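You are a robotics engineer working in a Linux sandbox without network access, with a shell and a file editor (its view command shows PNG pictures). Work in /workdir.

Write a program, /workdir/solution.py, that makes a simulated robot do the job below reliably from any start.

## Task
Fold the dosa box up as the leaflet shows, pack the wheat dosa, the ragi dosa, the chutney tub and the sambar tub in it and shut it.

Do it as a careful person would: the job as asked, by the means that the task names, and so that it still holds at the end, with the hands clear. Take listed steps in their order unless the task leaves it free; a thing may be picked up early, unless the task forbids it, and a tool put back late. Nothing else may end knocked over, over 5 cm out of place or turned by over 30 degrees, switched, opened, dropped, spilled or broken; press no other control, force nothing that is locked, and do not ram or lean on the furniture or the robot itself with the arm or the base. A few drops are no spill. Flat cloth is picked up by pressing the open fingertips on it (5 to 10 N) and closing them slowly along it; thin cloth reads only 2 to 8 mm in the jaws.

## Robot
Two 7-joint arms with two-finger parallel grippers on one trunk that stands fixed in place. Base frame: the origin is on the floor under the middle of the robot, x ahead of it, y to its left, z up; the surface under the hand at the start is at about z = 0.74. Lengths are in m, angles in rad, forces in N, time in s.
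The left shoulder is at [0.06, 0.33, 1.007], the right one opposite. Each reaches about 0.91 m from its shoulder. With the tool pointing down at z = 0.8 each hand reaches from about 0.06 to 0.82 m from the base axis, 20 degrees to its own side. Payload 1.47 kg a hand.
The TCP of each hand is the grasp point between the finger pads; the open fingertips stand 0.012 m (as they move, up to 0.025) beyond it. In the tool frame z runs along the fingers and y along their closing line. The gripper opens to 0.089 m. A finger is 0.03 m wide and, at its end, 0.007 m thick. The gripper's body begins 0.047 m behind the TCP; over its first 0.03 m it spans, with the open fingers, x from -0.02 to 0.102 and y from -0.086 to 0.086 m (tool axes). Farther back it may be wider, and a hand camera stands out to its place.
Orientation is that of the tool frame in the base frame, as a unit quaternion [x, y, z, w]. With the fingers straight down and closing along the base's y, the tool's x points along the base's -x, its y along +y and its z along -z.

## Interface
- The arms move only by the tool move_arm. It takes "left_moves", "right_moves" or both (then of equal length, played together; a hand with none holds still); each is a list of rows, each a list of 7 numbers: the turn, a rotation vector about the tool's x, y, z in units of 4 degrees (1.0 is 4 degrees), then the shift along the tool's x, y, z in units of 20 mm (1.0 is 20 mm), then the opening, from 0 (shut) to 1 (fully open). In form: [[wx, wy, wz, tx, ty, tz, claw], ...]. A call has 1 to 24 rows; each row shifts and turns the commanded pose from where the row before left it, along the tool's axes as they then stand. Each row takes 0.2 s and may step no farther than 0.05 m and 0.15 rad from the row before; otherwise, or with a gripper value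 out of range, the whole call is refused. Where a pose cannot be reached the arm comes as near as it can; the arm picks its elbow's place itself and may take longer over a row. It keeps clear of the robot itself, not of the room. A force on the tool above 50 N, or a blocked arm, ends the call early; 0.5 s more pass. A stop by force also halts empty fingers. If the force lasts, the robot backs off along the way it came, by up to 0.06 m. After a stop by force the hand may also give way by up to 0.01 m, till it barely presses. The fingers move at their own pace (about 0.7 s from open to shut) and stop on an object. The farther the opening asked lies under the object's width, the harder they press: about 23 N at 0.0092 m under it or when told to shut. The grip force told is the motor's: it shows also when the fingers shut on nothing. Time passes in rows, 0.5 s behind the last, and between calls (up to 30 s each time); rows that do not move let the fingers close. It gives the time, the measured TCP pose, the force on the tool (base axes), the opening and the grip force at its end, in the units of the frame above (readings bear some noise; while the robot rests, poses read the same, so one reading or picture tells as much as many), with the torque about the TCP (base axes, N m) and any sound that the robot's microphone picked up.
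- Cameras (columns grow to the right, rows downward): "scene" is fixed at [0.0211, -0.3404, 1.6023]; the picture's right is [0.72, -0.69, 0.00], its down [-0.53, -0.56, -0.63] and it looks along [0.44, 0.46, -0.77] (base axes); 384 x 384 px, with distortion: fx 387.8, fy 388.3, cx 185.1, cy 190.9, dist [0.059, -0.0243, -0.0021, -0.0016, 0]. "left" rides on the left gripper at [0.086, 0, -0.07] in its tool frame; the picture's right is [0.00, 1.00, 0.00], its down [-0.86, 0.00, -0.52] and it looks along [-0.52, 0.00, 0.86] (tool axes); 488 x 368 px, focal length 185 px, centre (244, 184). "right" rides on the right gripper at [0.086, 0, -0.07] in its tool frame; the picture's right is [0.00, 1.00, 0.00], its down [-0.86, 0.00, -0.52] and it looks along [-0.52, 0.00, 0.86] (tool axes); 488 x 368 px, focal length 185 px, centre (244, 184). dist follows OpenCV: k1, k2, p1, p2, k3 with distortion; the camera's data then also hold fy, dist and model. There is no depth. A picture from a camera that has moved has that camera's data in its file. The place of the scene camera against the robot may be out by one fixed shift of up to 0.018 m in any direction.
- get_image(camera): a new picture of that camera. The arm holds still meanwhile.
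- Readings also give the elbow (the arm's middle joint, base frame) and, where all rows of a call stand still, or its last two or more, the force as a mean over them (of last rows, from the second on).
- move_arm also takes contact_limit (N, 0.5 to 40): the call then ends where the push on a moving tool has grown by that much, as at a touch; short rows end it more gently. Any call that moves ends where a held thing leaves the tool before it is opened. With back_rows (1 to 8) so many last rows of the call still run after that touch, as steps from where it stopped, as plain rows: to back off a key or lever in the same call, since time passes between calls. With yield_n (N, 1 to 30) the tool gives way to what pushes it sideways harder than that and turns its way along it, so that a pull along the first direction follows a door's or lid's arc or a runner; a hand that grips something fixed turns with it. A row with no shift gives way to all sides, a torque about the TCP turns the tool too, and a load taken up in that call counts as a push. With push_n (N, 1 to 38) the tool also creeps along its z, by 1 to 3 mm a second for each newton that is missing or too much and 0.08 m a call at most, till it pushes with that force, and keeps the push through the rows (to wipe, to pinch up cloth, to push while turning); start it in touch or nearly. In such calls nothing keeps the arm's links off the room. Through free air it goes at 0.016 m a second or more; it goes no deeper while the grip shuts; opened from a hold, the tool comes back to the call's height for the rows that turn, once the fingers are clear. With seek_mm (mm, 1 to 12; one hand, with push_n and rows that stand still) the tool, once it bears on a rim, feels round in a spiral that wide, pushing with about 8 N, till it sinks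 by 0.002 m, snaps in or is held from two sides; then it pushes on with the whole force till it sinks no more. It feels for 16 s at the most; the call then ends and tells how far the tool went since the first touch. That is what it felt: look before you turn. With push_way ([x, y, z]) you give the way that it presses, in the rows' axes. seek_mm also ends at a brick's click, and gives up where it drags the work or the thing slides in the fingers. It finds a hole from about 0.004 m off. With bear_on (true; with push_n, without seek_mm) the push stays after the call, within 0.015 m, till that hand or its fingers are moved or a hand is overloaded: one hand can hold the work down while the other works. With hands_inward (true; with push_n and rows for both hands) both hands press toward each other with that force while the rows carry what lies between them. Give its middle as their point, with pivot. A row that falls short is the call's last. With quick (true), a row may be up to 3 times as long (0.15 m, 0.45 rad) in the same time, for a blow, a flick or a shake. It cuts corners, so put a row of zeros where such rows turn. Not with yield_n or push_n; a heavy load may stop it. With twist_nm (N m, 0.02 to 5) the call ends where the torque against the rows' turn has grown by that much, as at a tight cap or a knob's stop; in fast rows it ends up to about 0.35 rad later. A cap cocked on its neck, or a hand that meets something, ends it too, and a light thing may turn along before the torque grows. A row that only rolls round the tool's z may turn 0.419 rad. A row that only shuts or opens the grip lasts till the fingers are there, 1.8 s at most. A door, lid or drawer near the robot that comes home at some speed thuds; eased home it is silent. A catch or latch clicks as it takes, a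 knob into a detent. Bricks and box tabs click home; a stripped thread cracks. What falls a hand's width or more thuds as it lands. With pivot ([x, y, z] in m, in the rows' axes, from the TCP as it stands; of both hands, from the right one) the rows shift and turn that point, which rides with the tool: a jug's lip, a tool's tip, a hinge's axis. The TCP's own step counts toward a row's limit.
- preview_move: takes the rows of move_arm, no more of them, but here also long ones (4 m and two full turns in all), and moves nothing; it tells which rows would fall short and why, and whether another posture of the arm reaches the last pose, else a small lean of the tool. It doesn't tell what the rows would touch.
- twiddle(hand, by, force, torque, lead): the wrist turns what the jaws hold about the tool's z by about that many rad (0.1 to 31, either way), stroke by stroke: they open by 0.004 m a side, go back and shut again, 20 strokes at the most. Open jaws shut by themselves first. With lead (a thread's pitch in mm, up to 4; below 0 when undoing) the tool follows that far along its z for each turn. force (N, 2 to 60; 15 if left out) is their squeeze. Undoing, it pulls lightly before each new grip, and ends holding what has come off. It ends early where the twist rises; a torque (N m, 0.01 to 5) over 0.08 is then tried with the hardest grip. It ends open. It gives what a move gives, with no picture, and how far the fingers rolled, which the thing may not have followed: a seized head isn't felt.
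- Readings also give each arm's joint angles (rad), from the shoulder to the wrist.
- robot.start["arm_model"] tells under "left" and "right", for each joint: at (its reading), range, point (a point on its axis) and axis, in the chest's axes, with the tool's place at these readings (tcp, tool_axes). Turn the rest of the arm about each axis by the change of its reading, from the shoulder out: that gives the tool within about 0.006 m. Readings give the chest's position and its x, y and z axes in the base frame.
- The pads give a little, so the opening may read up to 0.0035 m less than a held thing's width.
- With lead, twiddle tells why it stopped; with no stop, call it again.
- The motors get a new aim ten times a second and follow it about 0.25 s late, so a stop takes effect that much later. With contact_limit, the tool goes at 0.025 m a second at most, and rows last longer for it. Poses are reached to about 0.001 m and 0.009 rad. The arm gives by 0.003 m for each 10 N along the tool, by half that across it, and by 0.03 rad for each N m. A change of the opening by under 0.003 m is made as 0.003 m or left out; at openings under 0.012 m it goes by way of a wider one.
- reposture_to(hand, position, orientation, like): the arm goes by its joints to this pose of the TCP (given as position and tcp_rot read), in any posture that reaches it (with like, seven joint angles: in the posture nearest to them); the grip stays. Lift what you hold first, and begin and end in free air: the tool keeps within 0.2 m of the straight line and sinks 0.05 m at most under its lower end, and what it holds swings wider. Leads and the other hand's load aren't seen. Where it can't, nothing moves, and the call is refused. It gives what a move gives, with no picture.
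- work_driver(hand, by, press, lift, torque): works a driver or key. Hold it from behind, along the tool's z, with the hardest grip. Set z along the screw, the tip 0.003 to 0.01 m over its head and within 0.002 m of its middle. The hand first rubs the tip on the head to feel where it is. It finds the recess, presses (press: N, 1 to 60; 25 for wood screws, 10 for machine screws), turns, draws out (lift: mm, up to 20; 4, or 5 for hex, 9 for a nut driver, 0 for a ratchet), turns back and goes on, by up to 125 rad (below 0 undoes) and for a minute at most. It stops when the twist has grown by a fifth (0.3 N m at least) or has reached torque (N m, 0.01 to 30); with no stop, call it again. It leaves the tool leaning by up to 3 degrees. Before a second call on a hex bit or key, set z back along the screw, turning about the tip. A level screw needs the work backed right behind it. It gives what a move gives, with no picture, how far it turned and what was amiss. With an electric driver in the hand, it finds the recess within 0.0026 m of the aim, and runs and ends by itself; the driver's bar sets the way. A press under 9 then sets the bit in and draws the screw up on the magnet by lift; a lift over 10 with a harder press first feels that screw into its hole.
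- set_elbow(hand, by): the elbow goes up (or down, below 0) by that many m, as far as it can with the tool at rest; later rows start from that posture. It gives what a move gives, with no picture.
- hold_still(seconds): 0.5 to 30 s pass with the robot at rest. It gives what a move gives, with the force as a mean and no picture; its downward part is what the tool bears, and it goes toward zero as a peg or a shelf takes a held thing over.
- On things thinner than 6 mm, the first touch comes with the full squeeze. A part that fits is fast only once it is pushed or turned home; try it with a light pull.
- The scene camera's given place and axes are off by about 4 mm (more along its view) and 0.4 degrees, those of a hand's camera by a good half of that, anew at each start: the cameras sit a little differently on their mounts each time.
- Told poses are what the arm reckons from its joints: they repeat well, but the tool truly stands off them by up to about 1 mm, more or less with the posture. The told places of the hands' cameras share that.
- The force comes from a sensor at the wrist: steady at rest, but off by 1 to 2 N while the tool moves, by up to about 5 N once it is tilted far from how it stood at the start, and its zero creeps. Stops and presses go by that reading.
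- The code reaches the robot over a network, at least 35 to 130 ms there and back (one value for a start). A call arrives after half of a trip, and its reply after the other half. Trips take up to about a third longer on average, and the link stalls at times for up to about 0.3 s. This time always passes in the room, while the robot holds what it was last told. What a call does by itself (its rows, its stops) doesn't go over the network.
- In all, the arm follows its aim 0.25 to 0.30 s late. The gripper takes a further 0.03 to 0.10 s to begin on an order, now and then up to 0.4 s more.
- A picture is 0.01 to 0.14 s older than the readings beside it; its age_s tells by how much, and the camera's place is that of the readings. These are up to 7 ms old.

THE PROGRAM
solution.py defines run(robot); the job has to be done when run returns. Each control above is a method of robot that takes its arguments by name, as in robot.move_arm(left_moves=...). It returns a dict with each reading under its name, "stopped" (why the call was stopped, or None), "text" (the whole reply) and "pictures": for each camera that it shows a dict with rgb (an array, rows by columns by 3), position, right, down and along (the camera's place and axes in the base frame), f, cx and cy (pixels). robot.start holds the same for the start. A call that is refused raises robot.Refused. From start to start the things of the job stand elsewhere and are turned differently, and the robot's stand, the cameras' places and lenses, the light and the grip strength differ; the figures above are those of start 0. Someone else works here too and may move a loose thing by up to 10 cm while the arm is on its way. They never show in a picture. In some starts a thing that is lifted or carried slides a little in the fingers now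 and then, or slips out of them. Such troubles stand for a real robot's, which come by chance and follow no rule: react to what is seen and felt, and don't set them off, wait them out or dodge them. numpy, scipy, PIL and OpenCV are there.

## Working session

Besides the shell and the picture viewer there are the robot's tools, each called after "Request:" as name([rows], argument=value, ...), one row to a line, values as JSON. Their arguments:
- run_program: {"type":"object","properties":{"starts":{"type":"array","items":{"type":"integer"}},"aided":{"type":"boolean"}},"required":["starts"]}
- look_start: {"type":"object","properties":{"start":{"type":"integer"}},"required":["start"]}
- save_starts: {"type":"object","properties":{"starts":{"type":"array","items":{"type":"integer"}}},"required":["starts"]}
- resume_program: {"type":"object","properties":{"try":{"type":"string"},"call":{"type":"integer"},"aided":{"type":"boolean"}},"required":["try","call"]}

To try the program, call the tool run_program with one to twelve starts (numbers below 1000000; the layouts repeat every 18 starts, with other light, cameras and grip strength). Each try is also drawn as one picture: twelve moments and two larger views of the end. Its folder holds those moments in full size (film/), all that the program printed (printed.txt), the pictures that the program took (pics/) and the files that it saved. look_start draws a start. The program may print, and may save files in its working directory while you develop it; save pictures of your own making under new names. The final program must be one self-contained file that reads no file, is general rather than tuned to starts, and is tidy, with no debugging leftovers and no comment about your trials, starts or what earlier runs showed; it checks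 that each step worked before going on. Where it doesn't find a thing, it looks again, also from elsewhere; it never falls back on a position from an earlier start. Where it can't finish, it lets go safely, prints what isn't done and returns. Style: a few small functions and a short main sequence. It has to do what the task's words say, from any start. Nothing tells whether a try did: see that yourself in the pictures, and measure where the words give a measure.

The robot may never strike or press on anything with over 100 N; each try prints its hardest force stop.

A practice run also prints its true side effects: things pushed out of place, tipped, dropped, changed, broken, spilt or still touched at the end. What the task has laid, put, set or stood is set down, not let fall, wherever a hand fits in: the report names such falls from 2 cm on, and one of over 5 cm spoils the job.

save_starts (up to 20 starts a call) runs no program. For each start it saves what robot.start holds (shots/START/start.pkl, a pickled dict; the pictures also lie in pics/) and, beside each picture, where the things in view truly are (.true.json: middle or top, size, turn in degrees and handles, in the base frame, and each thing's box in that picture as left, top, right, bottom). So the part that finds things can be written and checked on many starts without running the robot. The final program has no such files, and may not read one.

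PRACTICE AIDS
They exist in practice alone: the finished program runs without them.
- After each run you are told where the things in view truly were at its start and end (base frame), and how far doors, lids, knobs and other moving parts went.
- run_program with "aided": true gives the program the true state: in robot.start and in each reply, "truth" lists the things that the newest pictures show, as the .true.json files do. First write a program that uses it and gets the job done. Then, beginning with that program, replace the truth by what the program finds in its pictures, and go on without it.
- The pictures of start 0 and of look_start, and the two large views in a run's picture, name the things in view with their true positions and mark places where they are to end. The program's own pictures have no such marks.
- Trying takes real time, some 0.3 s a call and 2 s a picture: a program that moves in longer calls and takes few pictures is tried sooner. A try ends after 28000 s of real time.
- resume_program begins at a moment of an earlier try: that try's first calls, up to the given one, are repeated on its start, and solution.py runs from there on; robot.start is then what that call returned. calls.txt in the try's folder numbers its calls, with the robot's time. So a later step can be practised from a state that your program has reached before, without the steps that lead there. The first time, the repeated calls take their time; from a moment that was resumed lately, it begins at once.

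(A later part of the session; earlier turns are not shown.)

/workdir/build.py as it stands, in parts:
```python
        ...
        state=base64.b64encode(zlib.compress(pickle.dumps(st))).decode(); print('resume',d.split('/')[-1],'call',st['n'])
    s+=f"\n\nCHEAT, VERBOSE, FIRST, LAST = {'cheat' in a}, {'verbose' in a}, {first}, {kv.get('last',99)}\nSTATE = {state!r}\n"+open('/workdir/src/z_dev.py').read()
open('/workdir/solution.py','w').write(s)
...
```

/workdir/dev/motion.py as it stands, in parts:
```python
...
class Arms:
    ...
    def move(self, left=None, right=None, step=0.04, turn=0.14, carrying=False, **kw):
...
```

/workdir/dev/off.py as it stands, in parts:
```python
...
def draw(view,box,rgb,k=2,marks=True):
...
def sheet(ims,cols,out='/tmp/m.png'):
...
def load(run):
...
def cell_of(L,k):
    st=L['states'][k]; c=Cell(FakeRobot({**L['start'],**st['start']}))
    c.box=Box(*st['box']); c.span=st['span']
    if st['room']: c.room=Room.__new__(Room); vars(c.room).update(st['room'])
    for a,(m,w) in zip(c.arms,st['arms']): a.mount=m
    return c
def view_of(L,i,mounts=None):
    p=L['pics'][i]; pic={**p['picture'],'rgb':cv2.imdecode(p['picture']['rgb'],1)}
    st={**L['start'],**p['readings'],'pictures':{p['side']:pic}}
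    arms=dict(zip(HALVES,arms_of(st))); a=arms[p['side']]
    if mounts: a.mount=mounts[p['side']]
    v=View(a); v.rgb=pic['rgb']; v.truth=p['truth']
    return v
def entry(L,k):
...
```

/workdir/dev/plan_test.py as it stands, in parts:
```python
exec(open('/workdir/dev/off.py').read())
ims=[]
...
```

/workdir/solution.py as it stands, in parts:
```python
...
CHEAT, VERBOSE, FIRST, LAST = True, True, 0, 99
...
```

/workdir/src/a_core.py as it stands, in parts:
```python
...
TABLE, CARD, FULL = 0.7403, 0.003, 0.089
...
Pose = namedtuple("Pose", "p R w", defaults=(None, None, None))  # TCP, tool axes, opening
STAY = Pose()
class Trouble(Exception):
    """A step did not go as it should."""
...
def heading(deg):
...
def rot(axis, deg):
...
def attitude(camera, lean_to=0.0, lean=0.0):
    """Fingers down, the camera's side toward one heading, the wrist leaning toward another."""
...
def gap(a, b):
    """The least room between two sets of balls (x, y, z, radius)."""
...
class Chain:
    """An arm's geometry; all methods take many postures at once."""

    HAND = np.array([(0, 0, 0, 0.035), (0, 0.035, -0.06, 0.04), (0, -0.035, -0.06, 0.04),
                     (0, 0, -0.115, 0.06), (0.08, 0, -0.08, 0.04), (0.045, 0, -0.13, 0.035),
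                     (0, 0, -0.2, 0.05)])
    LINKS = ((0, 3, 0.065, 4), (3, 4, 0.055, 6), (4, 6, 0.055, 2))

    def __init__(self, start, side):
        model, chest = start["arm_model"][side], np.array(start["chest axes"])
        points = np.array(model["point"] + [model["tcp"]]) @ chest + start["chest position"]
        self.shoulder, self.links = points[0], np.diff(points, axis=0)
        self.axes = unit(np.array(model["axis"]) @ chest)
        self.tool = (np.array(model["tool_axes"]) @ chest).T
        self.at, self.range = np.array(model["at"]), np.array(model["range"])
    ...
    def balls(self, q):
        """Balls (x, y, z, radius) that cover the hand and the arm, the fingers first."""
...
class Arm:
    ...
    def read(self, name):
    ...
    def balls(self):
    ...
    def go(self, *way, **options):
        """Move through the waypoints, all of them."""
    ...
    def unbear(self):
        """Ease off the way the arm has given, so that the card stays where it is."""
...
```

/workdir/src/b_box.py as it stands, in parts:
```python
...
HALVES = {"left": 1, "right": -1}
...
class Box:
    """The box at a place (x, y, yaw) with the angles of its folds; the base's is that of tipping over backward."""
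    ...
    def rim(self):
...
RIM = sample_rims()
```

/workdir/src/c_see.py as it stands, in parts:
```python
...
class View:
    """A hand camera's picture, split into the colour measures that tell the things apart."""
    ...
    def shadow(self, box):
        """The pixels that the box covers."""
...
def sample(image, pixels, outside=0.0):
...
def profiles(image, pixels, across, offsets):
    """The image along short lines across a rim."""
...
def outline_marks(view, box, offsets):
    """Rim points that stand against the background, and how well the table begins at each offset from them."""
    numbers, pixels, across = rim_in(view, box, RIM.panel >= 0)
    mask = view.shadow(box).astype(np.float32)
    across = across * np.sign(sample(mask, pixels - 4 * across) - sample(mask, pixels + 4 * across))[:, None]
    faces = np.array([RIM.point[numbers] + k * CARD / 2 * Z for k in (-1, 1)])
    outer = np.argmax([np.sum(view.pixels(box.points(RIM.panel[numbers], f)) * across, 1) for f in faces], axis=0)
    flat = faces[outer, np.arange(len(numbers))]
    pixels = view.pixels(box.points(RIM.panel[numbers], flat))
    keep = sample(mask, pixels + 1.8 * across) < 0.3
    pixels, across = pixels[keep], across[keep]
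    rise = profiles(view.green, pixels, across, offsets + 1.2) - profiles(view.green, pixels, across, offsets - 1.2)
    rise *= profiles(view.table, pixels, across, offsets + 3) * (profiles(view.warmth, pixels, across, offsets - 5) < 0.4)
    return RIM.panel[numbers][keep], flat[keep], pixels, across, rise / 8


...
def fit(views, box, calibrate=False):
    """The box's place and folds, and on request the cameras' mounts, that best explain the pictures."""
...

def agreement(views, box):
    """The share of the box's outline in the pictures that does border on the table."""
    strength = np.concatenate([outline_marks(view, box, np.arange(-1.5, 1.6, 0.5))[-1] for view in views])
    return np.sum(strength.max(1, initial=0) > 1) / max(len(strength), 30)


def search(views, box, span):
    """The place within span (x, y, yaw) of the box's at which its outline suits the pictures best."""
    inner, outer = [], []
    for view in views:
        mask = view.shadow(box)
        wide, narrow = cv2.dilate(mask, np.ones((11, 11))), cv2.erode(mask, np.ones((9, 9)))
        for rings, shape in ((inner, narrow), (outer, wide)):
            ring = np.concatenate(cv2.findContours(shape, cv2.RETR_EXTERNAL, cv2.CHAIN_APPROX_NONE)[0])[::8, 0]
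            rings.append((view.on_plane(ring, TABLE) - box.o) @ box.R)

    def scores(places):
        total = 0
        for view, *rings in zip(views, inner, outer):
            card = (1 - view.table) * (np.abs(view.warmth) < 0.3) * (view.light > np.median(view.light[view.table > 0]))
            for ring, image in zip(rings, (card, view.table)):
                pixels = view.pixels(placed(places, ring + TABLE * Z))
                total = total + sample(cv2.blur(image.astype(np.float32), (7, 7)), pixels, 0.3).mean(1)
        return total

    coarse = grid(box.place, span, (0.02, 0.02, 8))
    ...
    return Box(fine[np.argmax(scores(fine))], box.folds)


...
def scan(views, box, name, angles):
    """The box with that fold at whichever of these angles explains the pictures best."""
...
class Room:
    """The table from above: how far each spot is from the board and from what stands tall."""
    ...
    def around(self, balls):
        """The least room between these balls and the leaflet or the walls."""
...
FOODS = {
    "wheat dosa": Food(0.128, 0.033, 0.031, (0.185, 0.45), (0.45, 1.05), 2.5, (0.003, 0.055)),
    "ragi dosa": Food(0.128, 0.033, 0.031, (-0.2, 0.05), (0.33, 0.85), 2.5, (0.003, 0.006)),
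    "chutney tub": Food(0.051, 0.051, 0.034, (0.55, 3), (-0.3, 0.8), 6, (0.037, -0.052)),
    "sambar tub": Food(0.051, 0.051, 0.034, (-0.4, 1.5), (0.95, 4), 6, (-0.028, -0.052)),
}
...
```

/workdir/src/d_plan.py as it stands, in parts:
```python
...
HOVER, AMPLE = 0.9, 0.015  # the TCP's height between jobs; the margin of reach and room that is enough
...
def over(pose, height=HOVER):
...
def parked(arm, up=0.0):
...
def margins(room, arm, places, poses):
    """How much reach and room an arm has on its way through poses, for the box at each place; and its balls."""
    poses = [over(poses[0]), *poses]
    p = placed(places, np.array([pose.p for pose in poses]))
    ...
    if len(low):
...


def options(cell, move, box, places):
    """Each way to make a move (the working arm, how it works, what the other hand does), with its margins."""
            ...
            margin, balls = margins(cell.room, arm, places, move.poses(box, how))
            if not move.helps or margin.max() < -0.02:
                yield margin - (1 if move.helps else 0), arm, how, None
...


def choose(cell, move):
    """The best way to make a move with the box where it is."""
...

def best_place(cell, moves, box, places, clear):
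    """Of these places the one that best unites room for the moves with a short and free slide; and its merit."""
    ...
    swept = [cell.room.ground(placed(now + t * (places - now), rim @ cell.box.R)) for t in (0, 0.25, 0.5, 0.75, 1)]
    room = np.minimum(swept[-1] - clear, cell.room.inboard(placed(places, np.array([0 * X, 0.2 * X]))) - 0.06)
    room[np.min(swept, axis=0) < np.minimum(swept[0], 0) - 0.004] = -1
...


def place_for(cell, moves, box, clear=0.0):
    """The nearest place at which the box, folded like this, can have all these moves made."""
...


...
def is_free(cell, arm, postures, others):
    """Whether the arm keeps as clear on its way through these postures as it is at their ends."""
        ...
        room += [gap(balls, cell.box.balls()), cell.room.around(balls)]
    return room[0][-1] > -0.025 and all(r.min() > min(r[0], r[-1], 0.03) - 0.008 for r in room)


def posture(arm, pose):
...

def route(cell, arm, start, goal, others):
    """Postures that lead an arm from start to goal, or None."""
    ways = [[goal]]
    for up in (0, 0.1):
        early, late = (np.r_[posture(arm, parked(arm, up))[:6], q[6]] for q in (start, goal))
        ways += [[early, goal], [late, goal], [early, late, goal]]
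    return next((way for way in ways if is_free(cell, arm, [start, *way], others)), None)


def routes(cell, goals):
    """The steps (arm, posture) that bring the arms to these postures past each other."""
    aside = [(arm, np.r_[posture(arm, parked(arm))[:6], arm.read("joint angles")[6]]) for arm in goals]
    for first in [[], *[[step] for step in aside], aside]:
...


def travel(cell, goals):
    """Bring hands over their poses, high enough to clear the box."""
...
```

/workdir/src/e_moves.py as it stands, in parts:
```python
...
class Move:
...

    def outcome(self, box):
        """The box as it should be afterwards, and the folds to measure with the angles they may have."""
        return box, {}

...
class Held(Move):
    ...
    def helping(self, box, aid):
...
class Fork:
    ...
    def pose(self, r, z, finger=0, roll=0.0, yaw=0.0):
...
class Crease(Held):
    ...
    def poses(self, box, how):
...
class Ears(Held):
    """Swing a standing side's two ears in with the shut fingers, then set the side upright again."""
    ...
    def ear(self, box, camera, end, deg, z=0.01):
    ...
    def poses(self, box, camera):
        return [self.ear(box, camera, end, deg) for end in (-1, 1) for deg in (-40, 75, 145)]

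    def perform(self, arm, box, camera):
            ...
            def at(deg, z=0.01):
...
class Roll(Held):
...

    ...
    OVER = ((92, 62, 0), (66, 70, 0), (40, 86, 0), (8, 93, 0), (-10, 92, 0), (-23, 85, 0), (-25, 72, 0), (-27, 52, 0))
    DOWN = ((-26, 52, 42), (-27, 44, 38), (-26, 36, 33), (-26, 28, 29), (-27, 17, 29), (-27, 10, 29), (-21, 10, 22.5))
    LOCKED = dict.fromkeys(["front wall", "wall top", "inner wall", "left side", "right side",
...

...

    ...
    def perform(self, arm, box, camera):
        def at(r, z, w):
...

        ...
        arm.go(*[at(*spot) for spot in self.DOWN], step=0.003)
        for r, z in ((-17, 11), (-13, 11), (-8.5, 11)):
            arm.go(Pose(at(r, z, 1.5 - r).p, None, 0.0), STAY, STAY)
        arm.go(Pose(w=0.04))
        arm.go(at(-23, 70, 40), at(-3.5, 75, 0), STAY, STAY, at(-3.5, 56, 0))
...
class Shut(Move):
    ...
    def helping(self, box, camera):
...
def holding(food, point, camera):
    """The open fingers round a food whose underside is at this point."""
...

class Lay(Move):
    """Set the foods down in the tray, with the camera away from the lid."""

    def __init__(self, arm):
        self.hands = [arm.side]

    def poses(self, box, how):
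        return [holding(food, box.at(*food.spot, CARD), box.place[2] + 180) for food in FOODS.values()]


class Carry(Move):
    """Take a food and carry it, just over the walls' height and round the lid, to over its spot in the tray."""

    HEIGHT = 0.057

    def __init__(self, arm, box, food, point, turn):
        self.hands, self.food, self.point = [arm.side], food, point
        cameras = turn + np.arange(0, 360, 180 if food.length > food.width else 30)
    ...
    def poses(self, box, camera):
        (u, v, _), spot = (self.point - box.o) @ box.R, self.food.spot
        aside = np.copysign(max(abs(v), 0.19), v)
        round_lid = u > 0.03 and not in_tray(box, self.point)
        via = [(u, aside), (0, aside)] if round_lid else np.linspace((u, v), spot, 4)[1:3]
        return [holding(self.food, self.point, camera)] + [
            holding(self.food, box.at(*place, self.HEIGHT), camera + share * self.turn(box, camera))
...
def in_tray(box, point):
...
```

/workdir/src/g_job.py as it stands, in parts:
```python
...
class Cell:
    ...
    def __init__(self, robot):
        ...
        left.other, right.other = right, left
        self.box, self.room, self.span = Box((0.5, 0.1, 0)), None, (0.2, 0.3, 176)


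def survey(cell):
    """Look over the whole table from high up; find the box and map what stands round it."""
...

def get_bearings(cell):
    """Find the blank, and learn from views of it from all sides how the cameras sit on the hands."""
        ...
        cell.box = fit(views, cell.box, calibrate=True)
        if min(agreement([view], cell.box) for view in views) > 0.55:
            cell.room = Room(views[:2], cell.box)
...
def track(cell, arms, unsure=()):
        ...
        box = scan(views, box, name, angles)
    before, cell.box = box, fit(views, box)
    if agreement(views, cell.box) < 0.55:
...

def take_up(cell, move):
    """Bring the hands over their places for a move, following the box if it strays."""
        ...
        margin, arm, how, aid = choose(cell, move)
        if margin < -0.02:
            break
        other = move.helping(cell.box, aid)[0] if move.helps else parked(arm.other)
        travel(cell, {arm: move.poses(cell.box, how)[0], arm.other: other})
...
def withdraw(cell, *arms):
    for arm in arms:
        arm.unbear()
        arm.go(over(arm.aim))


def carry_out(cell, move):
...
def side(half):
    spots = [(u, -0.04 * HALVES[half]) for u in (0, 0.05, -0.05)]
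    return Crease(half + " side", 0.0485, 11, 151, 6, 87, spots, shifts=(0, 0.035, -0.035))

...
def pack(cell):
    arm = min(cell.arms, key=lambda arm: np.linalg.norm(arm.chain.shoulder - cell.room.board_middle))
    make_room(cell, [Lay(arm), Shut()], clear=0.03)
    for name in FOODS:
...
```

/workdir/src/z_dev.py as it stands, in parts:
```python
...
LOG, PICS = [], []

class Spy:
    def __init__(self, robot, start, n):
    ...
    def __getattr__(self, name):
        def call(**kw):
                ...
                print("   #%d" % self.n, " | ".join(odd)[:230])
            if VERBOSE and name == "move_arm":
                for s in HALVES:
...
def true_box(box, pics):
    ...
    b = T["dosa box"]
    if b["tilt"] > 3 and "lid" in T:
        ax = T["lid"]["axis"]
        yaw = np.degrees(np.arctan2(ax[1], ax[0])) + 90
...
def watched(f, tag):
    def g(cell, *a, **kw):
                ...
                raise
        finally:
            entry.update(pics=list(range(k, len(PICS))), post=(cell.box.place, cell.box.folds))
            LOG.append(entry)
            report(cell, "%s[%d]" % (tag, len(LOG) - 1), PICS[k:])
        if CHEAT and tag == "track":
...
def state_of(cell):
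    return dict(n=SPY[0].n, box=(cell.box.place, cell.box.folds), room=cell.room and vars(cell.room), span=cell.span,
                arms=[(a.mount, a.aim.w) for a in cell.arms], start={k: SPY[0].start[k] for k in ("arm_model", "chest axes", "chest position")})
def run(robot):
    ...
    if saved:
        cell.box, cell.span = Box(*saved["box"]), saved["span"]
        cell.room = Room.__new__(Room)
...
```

```bash
cd /workdir; cat > /tmp/t.py <<'EOF'
exec(open('/workdir/dev/off.py').read())
ims=[]
for run,ks in (('047_start0',(15,16)),('047_start6',(29,30,31,34,42))):
    L=load(run)
    for k in ks:
        e,vs=entry(L,k)
        nxt=Box(*L['log'][k+1]['prior']) if k+1<len(L['log']) else Box(*e['prior'])
        b=fit(vs,nxt)
        for v in vs:
            st=outline_marks(v,b,np.arange(-1.5,1.6,.5))[-1]
            print(run,k,v.arm.side,'agree %.2f'%agreement([v],b),len(st))
            im=draw(v,b,v.rgb,1); cv2.putText(im,f'{run} {k}',(5,15),0,.5,(0,255,255)); ims.append(im)
sheet(ims,3)
EOF
python /tmp/t.py
```

```text
047_start0 15 right agree 0.50 126
047_start0 16 right agree 0.32 103
047_start6 29 left agree 0.53 126
047_start6 30 left agree 0.20 127
047_start6 31 left agree 0.26 121
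047_start6 31 right agree 0.68 180
047_start6 34 left agree 0.42 182
047_start6 34 right agree 0.65 127
047_start6 42 left agree 0.46 162
```

View /tmp/m.png

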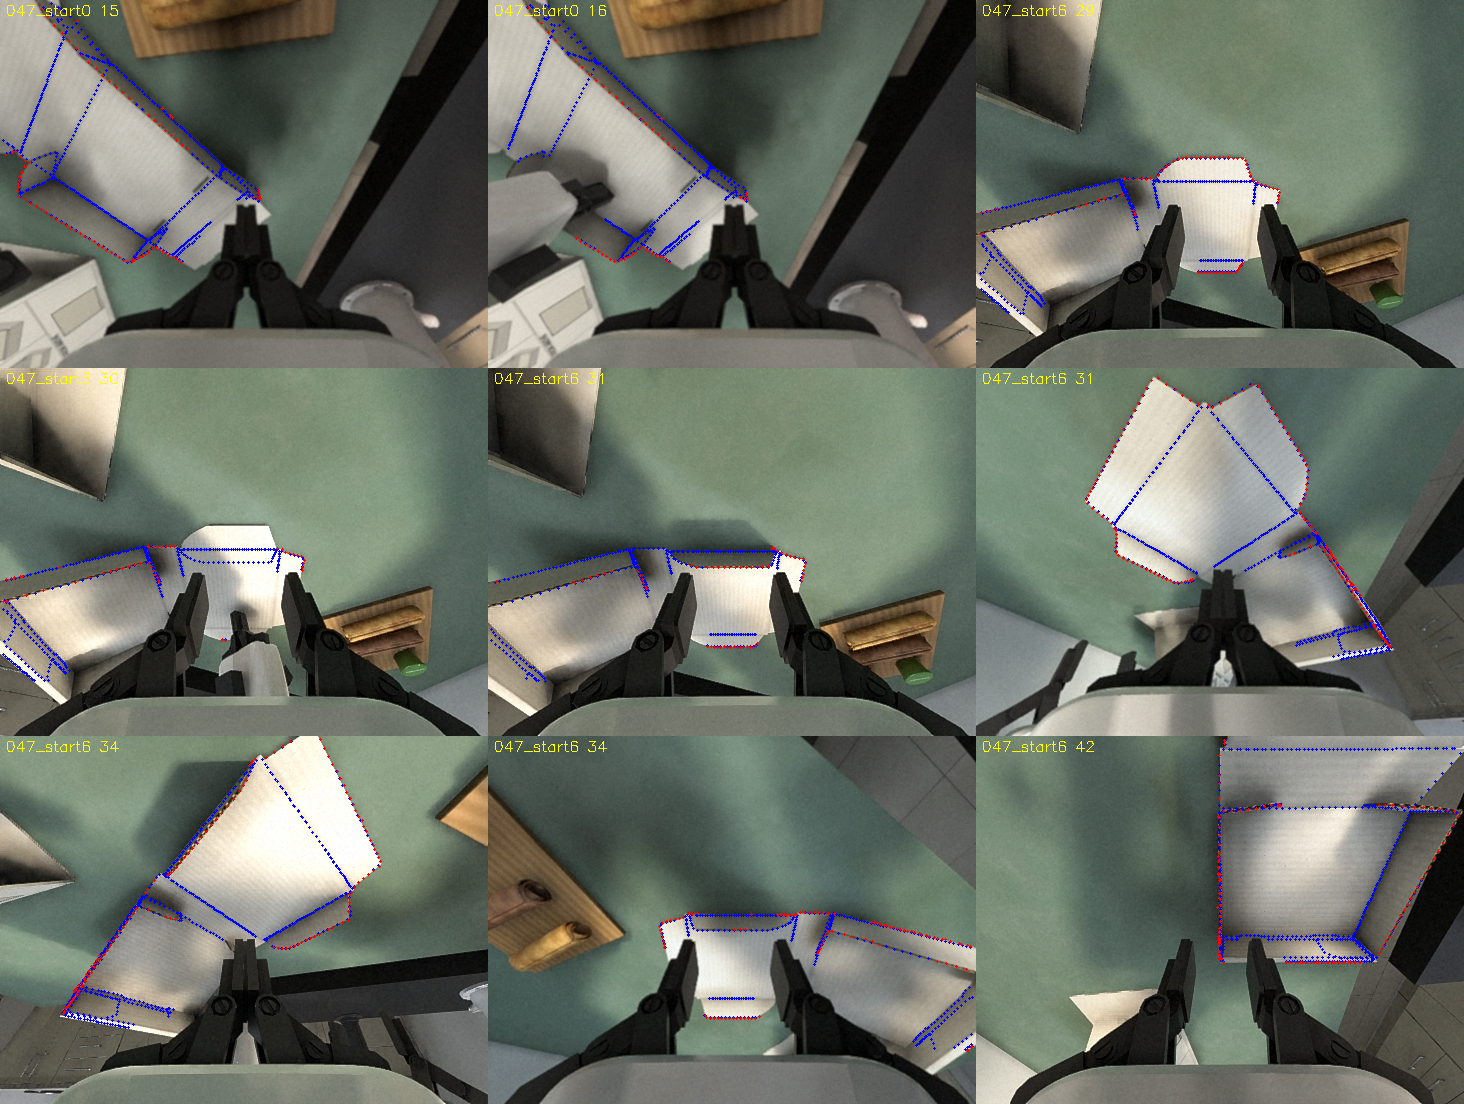

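```bash
cd /workdir; cat > /tmp/t.py <<'EOF'
exec(open('/workdir/dev/off.py').read())
L=load('047_start0'); e,vs=entry(L,16); v=vs[0]; R,Lf=v.arm,v.arm.other
b=Box(*e['prior'])
print(R.read('joint angles'),Lf.read('joint angles'))
def rep(pose):
    q=posture(R,pose); A=R.chain.balls(q[None])[0]; B=Lf.balls()
    d=np.linalg.norm(A[:,None,:3]-B[None,:,:3],axis=-1)-A[:,None,3]-B[None,:,3]
    i,j=np.unravel_index(d.argmin(),d.shape); print(q.round(2),'gap %.0f'%(d.min()*1000),i,j,A[i].round(3),B[j].round(3))
rep(Pose(b.at(-.1188,-.0679,.0909),b.attitude(-45,180,6)))
m=Ears('right')
for d in (-40,75,145): rep(m.ear(b,-45,-1,d))
rep(m.ear(b,-45,-1,60,.075)); rep(over(m.ear(b,-45,-1,60,.075))); rep(over(m.ear(b,-45,-1,-40,.075)))
print(len(Chain.HAND))
L=load('047_start6'); c=cell_of(L,2); e,vs=entry(L,10)
for a in c.arms:
    a.readings.update(L['pics'][e['pics'][-1]]['readings'])
mv=Ears('left'); mg,arm,how,aid=choose(c,mv); print(mg,arm.side,how,aid)
goals={arm:posture(arm,over(mv.poses(c.box,how)[0])),arm.other:posture(arm.other,over(mv.helping(c.box,aid)[0]))}
for a,q in goals.items():
    print(a.side,a.read('joint angles').round(2),q.round(2))
    for other in (a.other.balls(),a.other.chain.balls(posture(a.other,parked(a.other))[None])[0],a.other.chain.balls(goals[a.other][None])[0]):
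        print('  ',route(c,a,a.read('joint angles'),q,other) is not None)
    print('  park', route(c,a,a.read('joint angles'),np.r_[posture(a,parked(a))[:6],a.read('joint angles')[6]],a.other.balls()) is not None)
    path=np.linspace(a.read('joint angles'),q,9); B=a.chain.balls(path); print((gap(B,a.other.balls())*1000).round(),(c.room.around(B)*1000).round(),(gap(B,c.box.balls())*1000).round())
    B=a.chain.balls(posture(a,parked(a))[None]); print('  parked around',c.room.around(B))
EOF
python /tmp/t.py
```

```text
[ 1.042  0.225 -0.037  1.963 -0.115  0.962  2.45 ] [ 0.309  0.548  0.003  1.864 -0.084  0.949 -0.22 ]
[ 1.03  0.54  0.    1.7  -0.13  0.91  2.49] gap -4 6 14 [0.361 0.174 1.03  0.05 ] [0.411 0.217 1.108 0.055]
[ 1.    0.45  0.    2.05 -0.17  0.65  2.51] gap 80 6 15 [0.335 0.107 0.973 0.05 ] [0.465 0.199 1.067 0.055]
[ 1.01  0.66  0.    1.7  -0.15  0.8   2.49] gap 31 6 15 [0.37  0.175 0.973 0.05 ] [0.465 0.199 1.067 0.055]
[ 0.93  0.64  0.    1.72 -0.15  0.78  2.42] gap 3 2 1 [0.453 0.144 0.837 0.04 ] [0.535 0.15  0.828 0.04 ]
[ 1.03  0.53  0.    1.7  -0.13  0.92  2.48] gap -10 6 14 [0.362 0.174 1.038 0.05 ] [0.411 0.217 1.108 0.055]
[ 1.03  0.45  0.    1.63 -0.12  1.06  2.46] gap -39 6 14 [0.362 0.174 1.099 0.05 ] [0.411 0.217 1.108 0.055]
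[ 1.01  0.23  0.    1.96 -0.13  0.96  2.46] gap 29 6 14 [0.335 0.107 1.099 0.05 ] [0.411 0.217 1.108 0.055]
7
0.014219594735133243 left 90 ((0, -0.045), 270)
left [-0.08  0.35  0.08  1.79 -0.03  1.01 -2.07] [-0.1  -0.05  0.    2.32  0.08  0.78  0.93]
   False
   False
   False
  park False
[ 68.  62.  70.  91. 120. 130. 135. 146. 162.] [21. 18. 18.  9. 14. 26. -6.  5. 45.] [87. 89. 89. 89. 89. 88. 86. 84. 82.]
  parked around [0.035]
right [0.66 0.69 0.01 1.3  0.27 1.07 1.84] [0.8  0.51 0.   1.63 0.11 0.76 2.79]
   True
   True
   True
  park True
[68. 67. 67. 66. 65. 65. 66. 67. 70.] [200. 201. 202. 203. 205. 206. 206. 206. 206.] [90. 90. 89. 89. 89. 89. 88. 89. 88.]
  parked around [0.035]
```

```bash
cd /workdir; python - <<'EOF'
def edit(p,*pairs):
    s=open(p).read()
    for a,b in pairs:
        assert a in s,(p,a)
        s=s.replace(a,b)
    open(p,'w').write(s)
open('/workdir/dev/ed.py','w').write('''def edit(p,*pairs):
    p='/workdir/src/'+p; s=open(p).read()
    for a,b in pairs:
        assert a in s,(p,a)
        s=s.replace(a,b)
    open(p,'w').write(s)
def between(p,a,b,new):
    p='/workdir/src/'+p; s=open(p).read(); i=s.index(a); j=s.index(b,i) if b else len(s)
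    open(p,'w').write(s[:i]+new+s[j:])
''')
exec(open('/workdir/dev/ed.py').read())
edit('a_core.py',("(0, 0, -0.2, 0.05)])","(0, 0, -0.2, 0.058)])"),("(3, 4, 0.055, 6), (4, 6, 0.055, 2))","(3, 4, 0.06, 7), (4, 6, 0.06, 2))"))
between('c_see.py','def agreement','def search','''def agreement(views, box):
    """Of the outline's points that tell for or against the box being there, the share that tells for it."""
    good, bad = 0, 5
    for view in views:
        pixels, across = outline_marks(view, box, np.zeros(1))[2:4]
        solid = sample(view.shadow(box), pixels - 6 * across) > 0
        table_in, table_out = (sample(view.table, pixels + k * across) > 0.5 for k in (-3, 3))
        light_in, light_out = (sample(view.light, pixels + k * across, 1.0) for k in (-3, 3))
        good += np.sum(solid & table_out & ~table_in)
        bad += np.sum(solid & (table_in | ~table_out & (np.abs(light_out / light_in - 1) < 0.1)))
    return good / (good + bad)


''')
edit('c_see.py',("    return RIM.panel[numbers][keep], flat[keep], pixels, across, rise / 8\n",
"    usual = np.clip(0.075 * profiles(view.light, pixels, across, offsets + 3), 4, 8)\n    return RIM.panel[numbers][keep], flat[keep], pixels, across, rise / usual\n"))
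edit('d_plan.py',("poses = [over(poses[0]), *poses]","poses = [over(poses[0]), *poses, over(poses[-1])][:len(poses) + min(len(poses), 2)]"),
("""            if not move.helps or margin.max() < -0.02:""","""            margin = np.minimum(margin, move.leeway(cell, places, how))
            if not move.helps or margin.max() < -0.02:"""),
("min(r[0], r[-1], 0.03) - 0.008","min(r[0], r[-1], 0.02) - 0.008"),
("room[0][-1] > -0.025","room[0][-1] > -0.02"),
(", places, clear)",", places)"),("swept[-1] - clear","swept[-1]"),(", clear=0.0)",")"))
between('d_plan.py','def route(','def routes','''def route(cell, arm, start, goal, others):
    """Postures that lead an arm from start to goal, straight or drawn in toward its shoulder; or None."""
    ways = [[goal]]
    for up in (0, 0.1):
        rest = posture(arm, parked(arm, up))
        for turns in ((start[0], goal[0]), (rest[0], rest[0])):
            early, late = (np.r_[turn, rest[1:6], q[6]] for turn, q in zip(turns, (start, goal)))
            ways += [[early, goal], [late, goal], [early, late, goal]]
    return next((way for way in ways if is_free(cell, arm, [start, *way], others)), None)


''')
edit('e_moves.py',('''    def outcome(self, box):
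        """The box as it''','''    def leeway(self, cell, places, how):
        return np.inf

    def outcome(self, box):
        """The box as it'''),
("""for end in (-1, 1) for deg in (-40, 75, 145)]""","""for end in (-1, 1)
                for deg, z in ((-40, 0.075), (-40, 0.01), (145, 0.01), (60, 0.075))]"""),
("return [self.ear(box, camera, end, deg) for","return [self.ear(box, camera, end, deg, z) for"),
("(-27, 17, 29), (-27, 10, 29), (-21, 10, 22.5))","(-27, 17, 29), (-28, 10, 30))"),
('''        for r, z in ((-17, 11), (-13, 11), (-8.5, 11)):
            arm.go(Pose(at(r, z, 1.5 - r).p, None, 0.0), STAY, STAY)
''','''        for _ in range(7):
            w = 1000 * arm.pose().w
            if w < 11:
                break
            arm.go(at(-w, 7, w + 2.5), STAY)
            arm.go(*[at(5.5 - less, z, less)._replace(w=max(less / 1000 - 0.01, 0))
                     for less, z in np.linspace((w - 2, 7.5), (max(w - 12, 9), 14), 6)], STAY)
'''))
between('e_moves.py','class Lay','class Carry','''class Lay(Move):
    """Set the foods down in the tray, coming from the board's side and with the camera away from the lid."""

    ways = [-90, -135, 180, 135, 90]

    def __init__(self, arm):
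        self.hands = [arm.side]

    def leeway(self, cell, places, toward):
        return np.sum((cell.room.board_middle - places)[:, :2] * rot(Z, places[:, 2] + toward)[:, :2, 0], 1) - 0.27

    def poses(self, box, toward):
        spots = [0.19 * heading(toward) + Carry.HEIGHT * Z, *[(*food.spot, CARD) for food in FOODS.values()]]
        return [holding(FOODS["wheat dosa"], box.at(*spot), box.place[2] + 180) for spot in spots]


''')
edit('e_moves.py',('''        aside = np.copysign(max(abs(v), 0.19), v)
        round_lid = u > 0.03 and not in_tray(box, self.point)
        via = [(u, aside), (0, aside)] if''','''        round_lid = u > 0.03 and not in_tray(box, self.point)
        aside = np.copysign(0.19, v)
        via = [(u / 2 if abs(v) > 0.19 else u, aside), (0, aside)] if'''))
edit('g_job.py',(", clear=0.0)",")"),(", clear)",")"),(", clear=0.03)",")"),("11, 151, 6","11, 154, 6"),
("""        arm.unbear()
        arm.go(over(arm.aim))
""","""        arm.unbear()
        if arm.aim.p[2] < HOVER - 0.005:
            arm.run(over(arm.aim))
"""),("        if margin < -0.02:\n            break\n        other","        if margin < -0.01:\n            break\n        other"))
edit('z_dev.py',('''    if b["tilt"] > 3 and "lid" in T:
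''','''    if b["tilt"] > 3 and "lid" not in T:
        return None, folds
    if b["tilt"] > 3:
'''),
("class Spy:",'''import builtins
TAIL = []


def print(*a):
    text = " ".join(map(str, a))
    with open("log.txt", "a") as f:
        f.write(text + "\\n")
    if not text.startswith("      #"):
        TAIL.append(text)


class Spy:'''),
("    finally:\n        for p in PICS:","    finally:\n        builtins.print(\"\\n\".join([t[:90] for t in TAIL if t.startswith((\"Trying\", \"   !!\"))][:5] + [TAIL[-1][-600:]]))\n        for p in PICS:"),
("if VERBOSE and name","if name"))
EOF
cat > dev/track_test.py <<'EOF'
exec(open('/workdir/dev/off.py').read())
rng=np.random.default_rng(0); A=[];B=[]
for run in sys.argv[1:]:
    L=load(run)
    for k,e in enumerate(L['log']):
        if e['tag']!='track': continue
        e,vs=entry(L,k); b=Box(*e['prior'])
        for n,a in e['unsure'].items(): b=scan(vs,b,n,a)
        b=fit(vs,b); a=agreement(vs,b); A.append(a)
        t=rng.uniform(0,360); m=Box(b.place+heading(t)*rng.uniform(.02,.1)+Z*rng.uniform(-10,10),b.folds)
        f=fit(vs,m); w=agreement(vs,f); off=np.linalg.norm(f.rim()-b.rim(),axis=1).max()
        if off>.006: B.append(w)
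        if a<.7 or (w>.5 and off>.006): print(run,k,'true %.2f'%a,'moved %.2f'%w,'off %.0f'%(off*1000))
print(np.percentile(A,[0,5,25,50]).round(2),np.percentile(B,[50,75,95,100]).round(2))
EOF
time python dev/track_test.py 047_start0 047_start6 047_start2
```

```text
047_start0 12 true 0.75 moved 0.59 off 55
047_start0 13 true 0.70 moved 0.10 off 90
047_start6 4 true 0.97 moved 0.65 off 30
047_start6 12 true 0.96 moved 0.63 off 36
047_start6 15 true 0.96 moved 0.54 off 103
047_start6 16 true 0.95 moved 0.63 off 67
047_start6 17 true 0.97 moved 0.59 off 40
047_start2 15 true 0.95 moved 0.50 off 97
047_start2 29 true 0.96 moved 0.68 off 47
[0.7  0.89 0.94 0.95] [0.1  0.39 0.61 0.68]
real	0m34.483s
user	0m34.492s
sys	0m0.088s
```

```bash
cd /workdir; python dev/plan_test.py 046_start0 046_start6 047_start2 047_start3 2>&1 | tail -50
```

```text
046_start0 [  0.447   0.209 -15.167] front 0.22000000000000003
     left side 36 l(False, 0) | right side 30 r(False, -0.035)
  A [  0.507   0.209 -27.167] 19.3s
     Slide 31 l(1, 0)
     right side 19 r(True, 0)
     front wall 15 l(False, 0) | right side 19 r(True, 0) | Ears 16 l-45 | Ears 19 r-45 | Roll 19 l-90
  B [  0.477   0.329 -63.167] 5.5s
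     Slide 29 l(-1, 0)
     Tip 33 l(-1, 0)
     flap 17 r(False, 0) | left wing 18 l(False, 0) | right wing 20 r(False, 0) | Tip 26 l(-1, 0)
Traceback (most recent call last):
  File "/workdir/dev/plan_test.py", line 23, in <module>
    g=place_for(c,moves,c.box,.03); print('  C',g.round(3),'%.1fs'%(time.time()-t)); show(c,[Slide(c.box,g)])
TypeError: place_for() takes 3 positional arguments but 4 were given
```

```bash
cd /workdir; sed -i 's/c.box,.03)/c.box)/' dev/plan_test.py; python - <<'EOF'
exec(open('/workdir/dev/ed.py').read())
between('g_job.py','def survey','def get_bearings','''def refit(views, box, span):
    """The box as the pictures show it, sought within span if it is not where it was; or None."""
    found = fit(views, box)
    if agreement(views, found) < 0.8:
        found = max(found, fit(views, search(views, box, span)), key=lambda trial: agreement(views, trial))
    return found if agreement(views, found) > 0.65 else None


def survey(cell):
    """Look over the whole table from high up; find the box and map what stands round it."""
    for x, y in ((0.37, 0.2), (0.43, 0.16), (0.33, 0.17)):
        travel(cell, {arm: Pose(np.array([x, HALVES[arm.side] * y, 1.08]), attitude(180), 0.0) for arm in cell.arms})
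        views = [View(arm) for arm in cell.arms]
        box = refit(views, cell.box, (0.12, 0.12, 40) if cell.room else (0.2, 0.3, 176))
        if box:
            cell.box, cell.room = box, Room(views, box)
            return views
    raise Trouble("the box is not to be seen")


''')
between('g_job.py','    before, cell.box = box, fit','def take_up','''    cell.box = refit(views, box, (0.1, 0.1, 24)) or box
    if cell.box is box:
        raise Trouble("the box is not where it was")
    return np.linalg.norm(cell.box.rim() - box.rim(), axis=1).max()


''')
edit('g_job.py',("self.box, self.room, self.span = Box((0.5, 0.1, 0)), None, (0.2, 0.3, 176)","self.box, self.room = Box((0.5, 0.1, 0)), None"),("for view in views) > 0.55","for view in views) > 0.65"))
edit('z_dev.py',(" span=cell.span,",""),('cell.box, cell.span = Box(*saved["box"]), saved["span"]','cell.box = Box(*saved["box"])'))
EOF
sed -i "s/; c.span=st\['span'\]//" dev/off.py; python dev/plan_test.py 046_start0 046_start6 047_start2 047_start3 2>&1 | grep -A2 "  C \|TROUB"; ./build.py
```

```text
  C [ 0.364  0.157 17.833] 2.6s
     Slide 29 l(-1, 0)
     Lay -133 r-90 | Shut 18 l-90
--
  C [ 0.357  0.141 13.867] 2.5s
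     Slide 28 l(1, 0)
     Lay -102 r-90 | Shut 16 l90
--
  C [ 0.367  0.166 18.137] 3.1s
     Slide 33 r(-1, 0)
     Lay -103 r-90 | Shut 16 l90
--
  C [ 0.37   0.181 20.576] 3.3s
     Slide 29 l(-1, 0)
     Lay -149 r-90 | Shut 15 l-90
```

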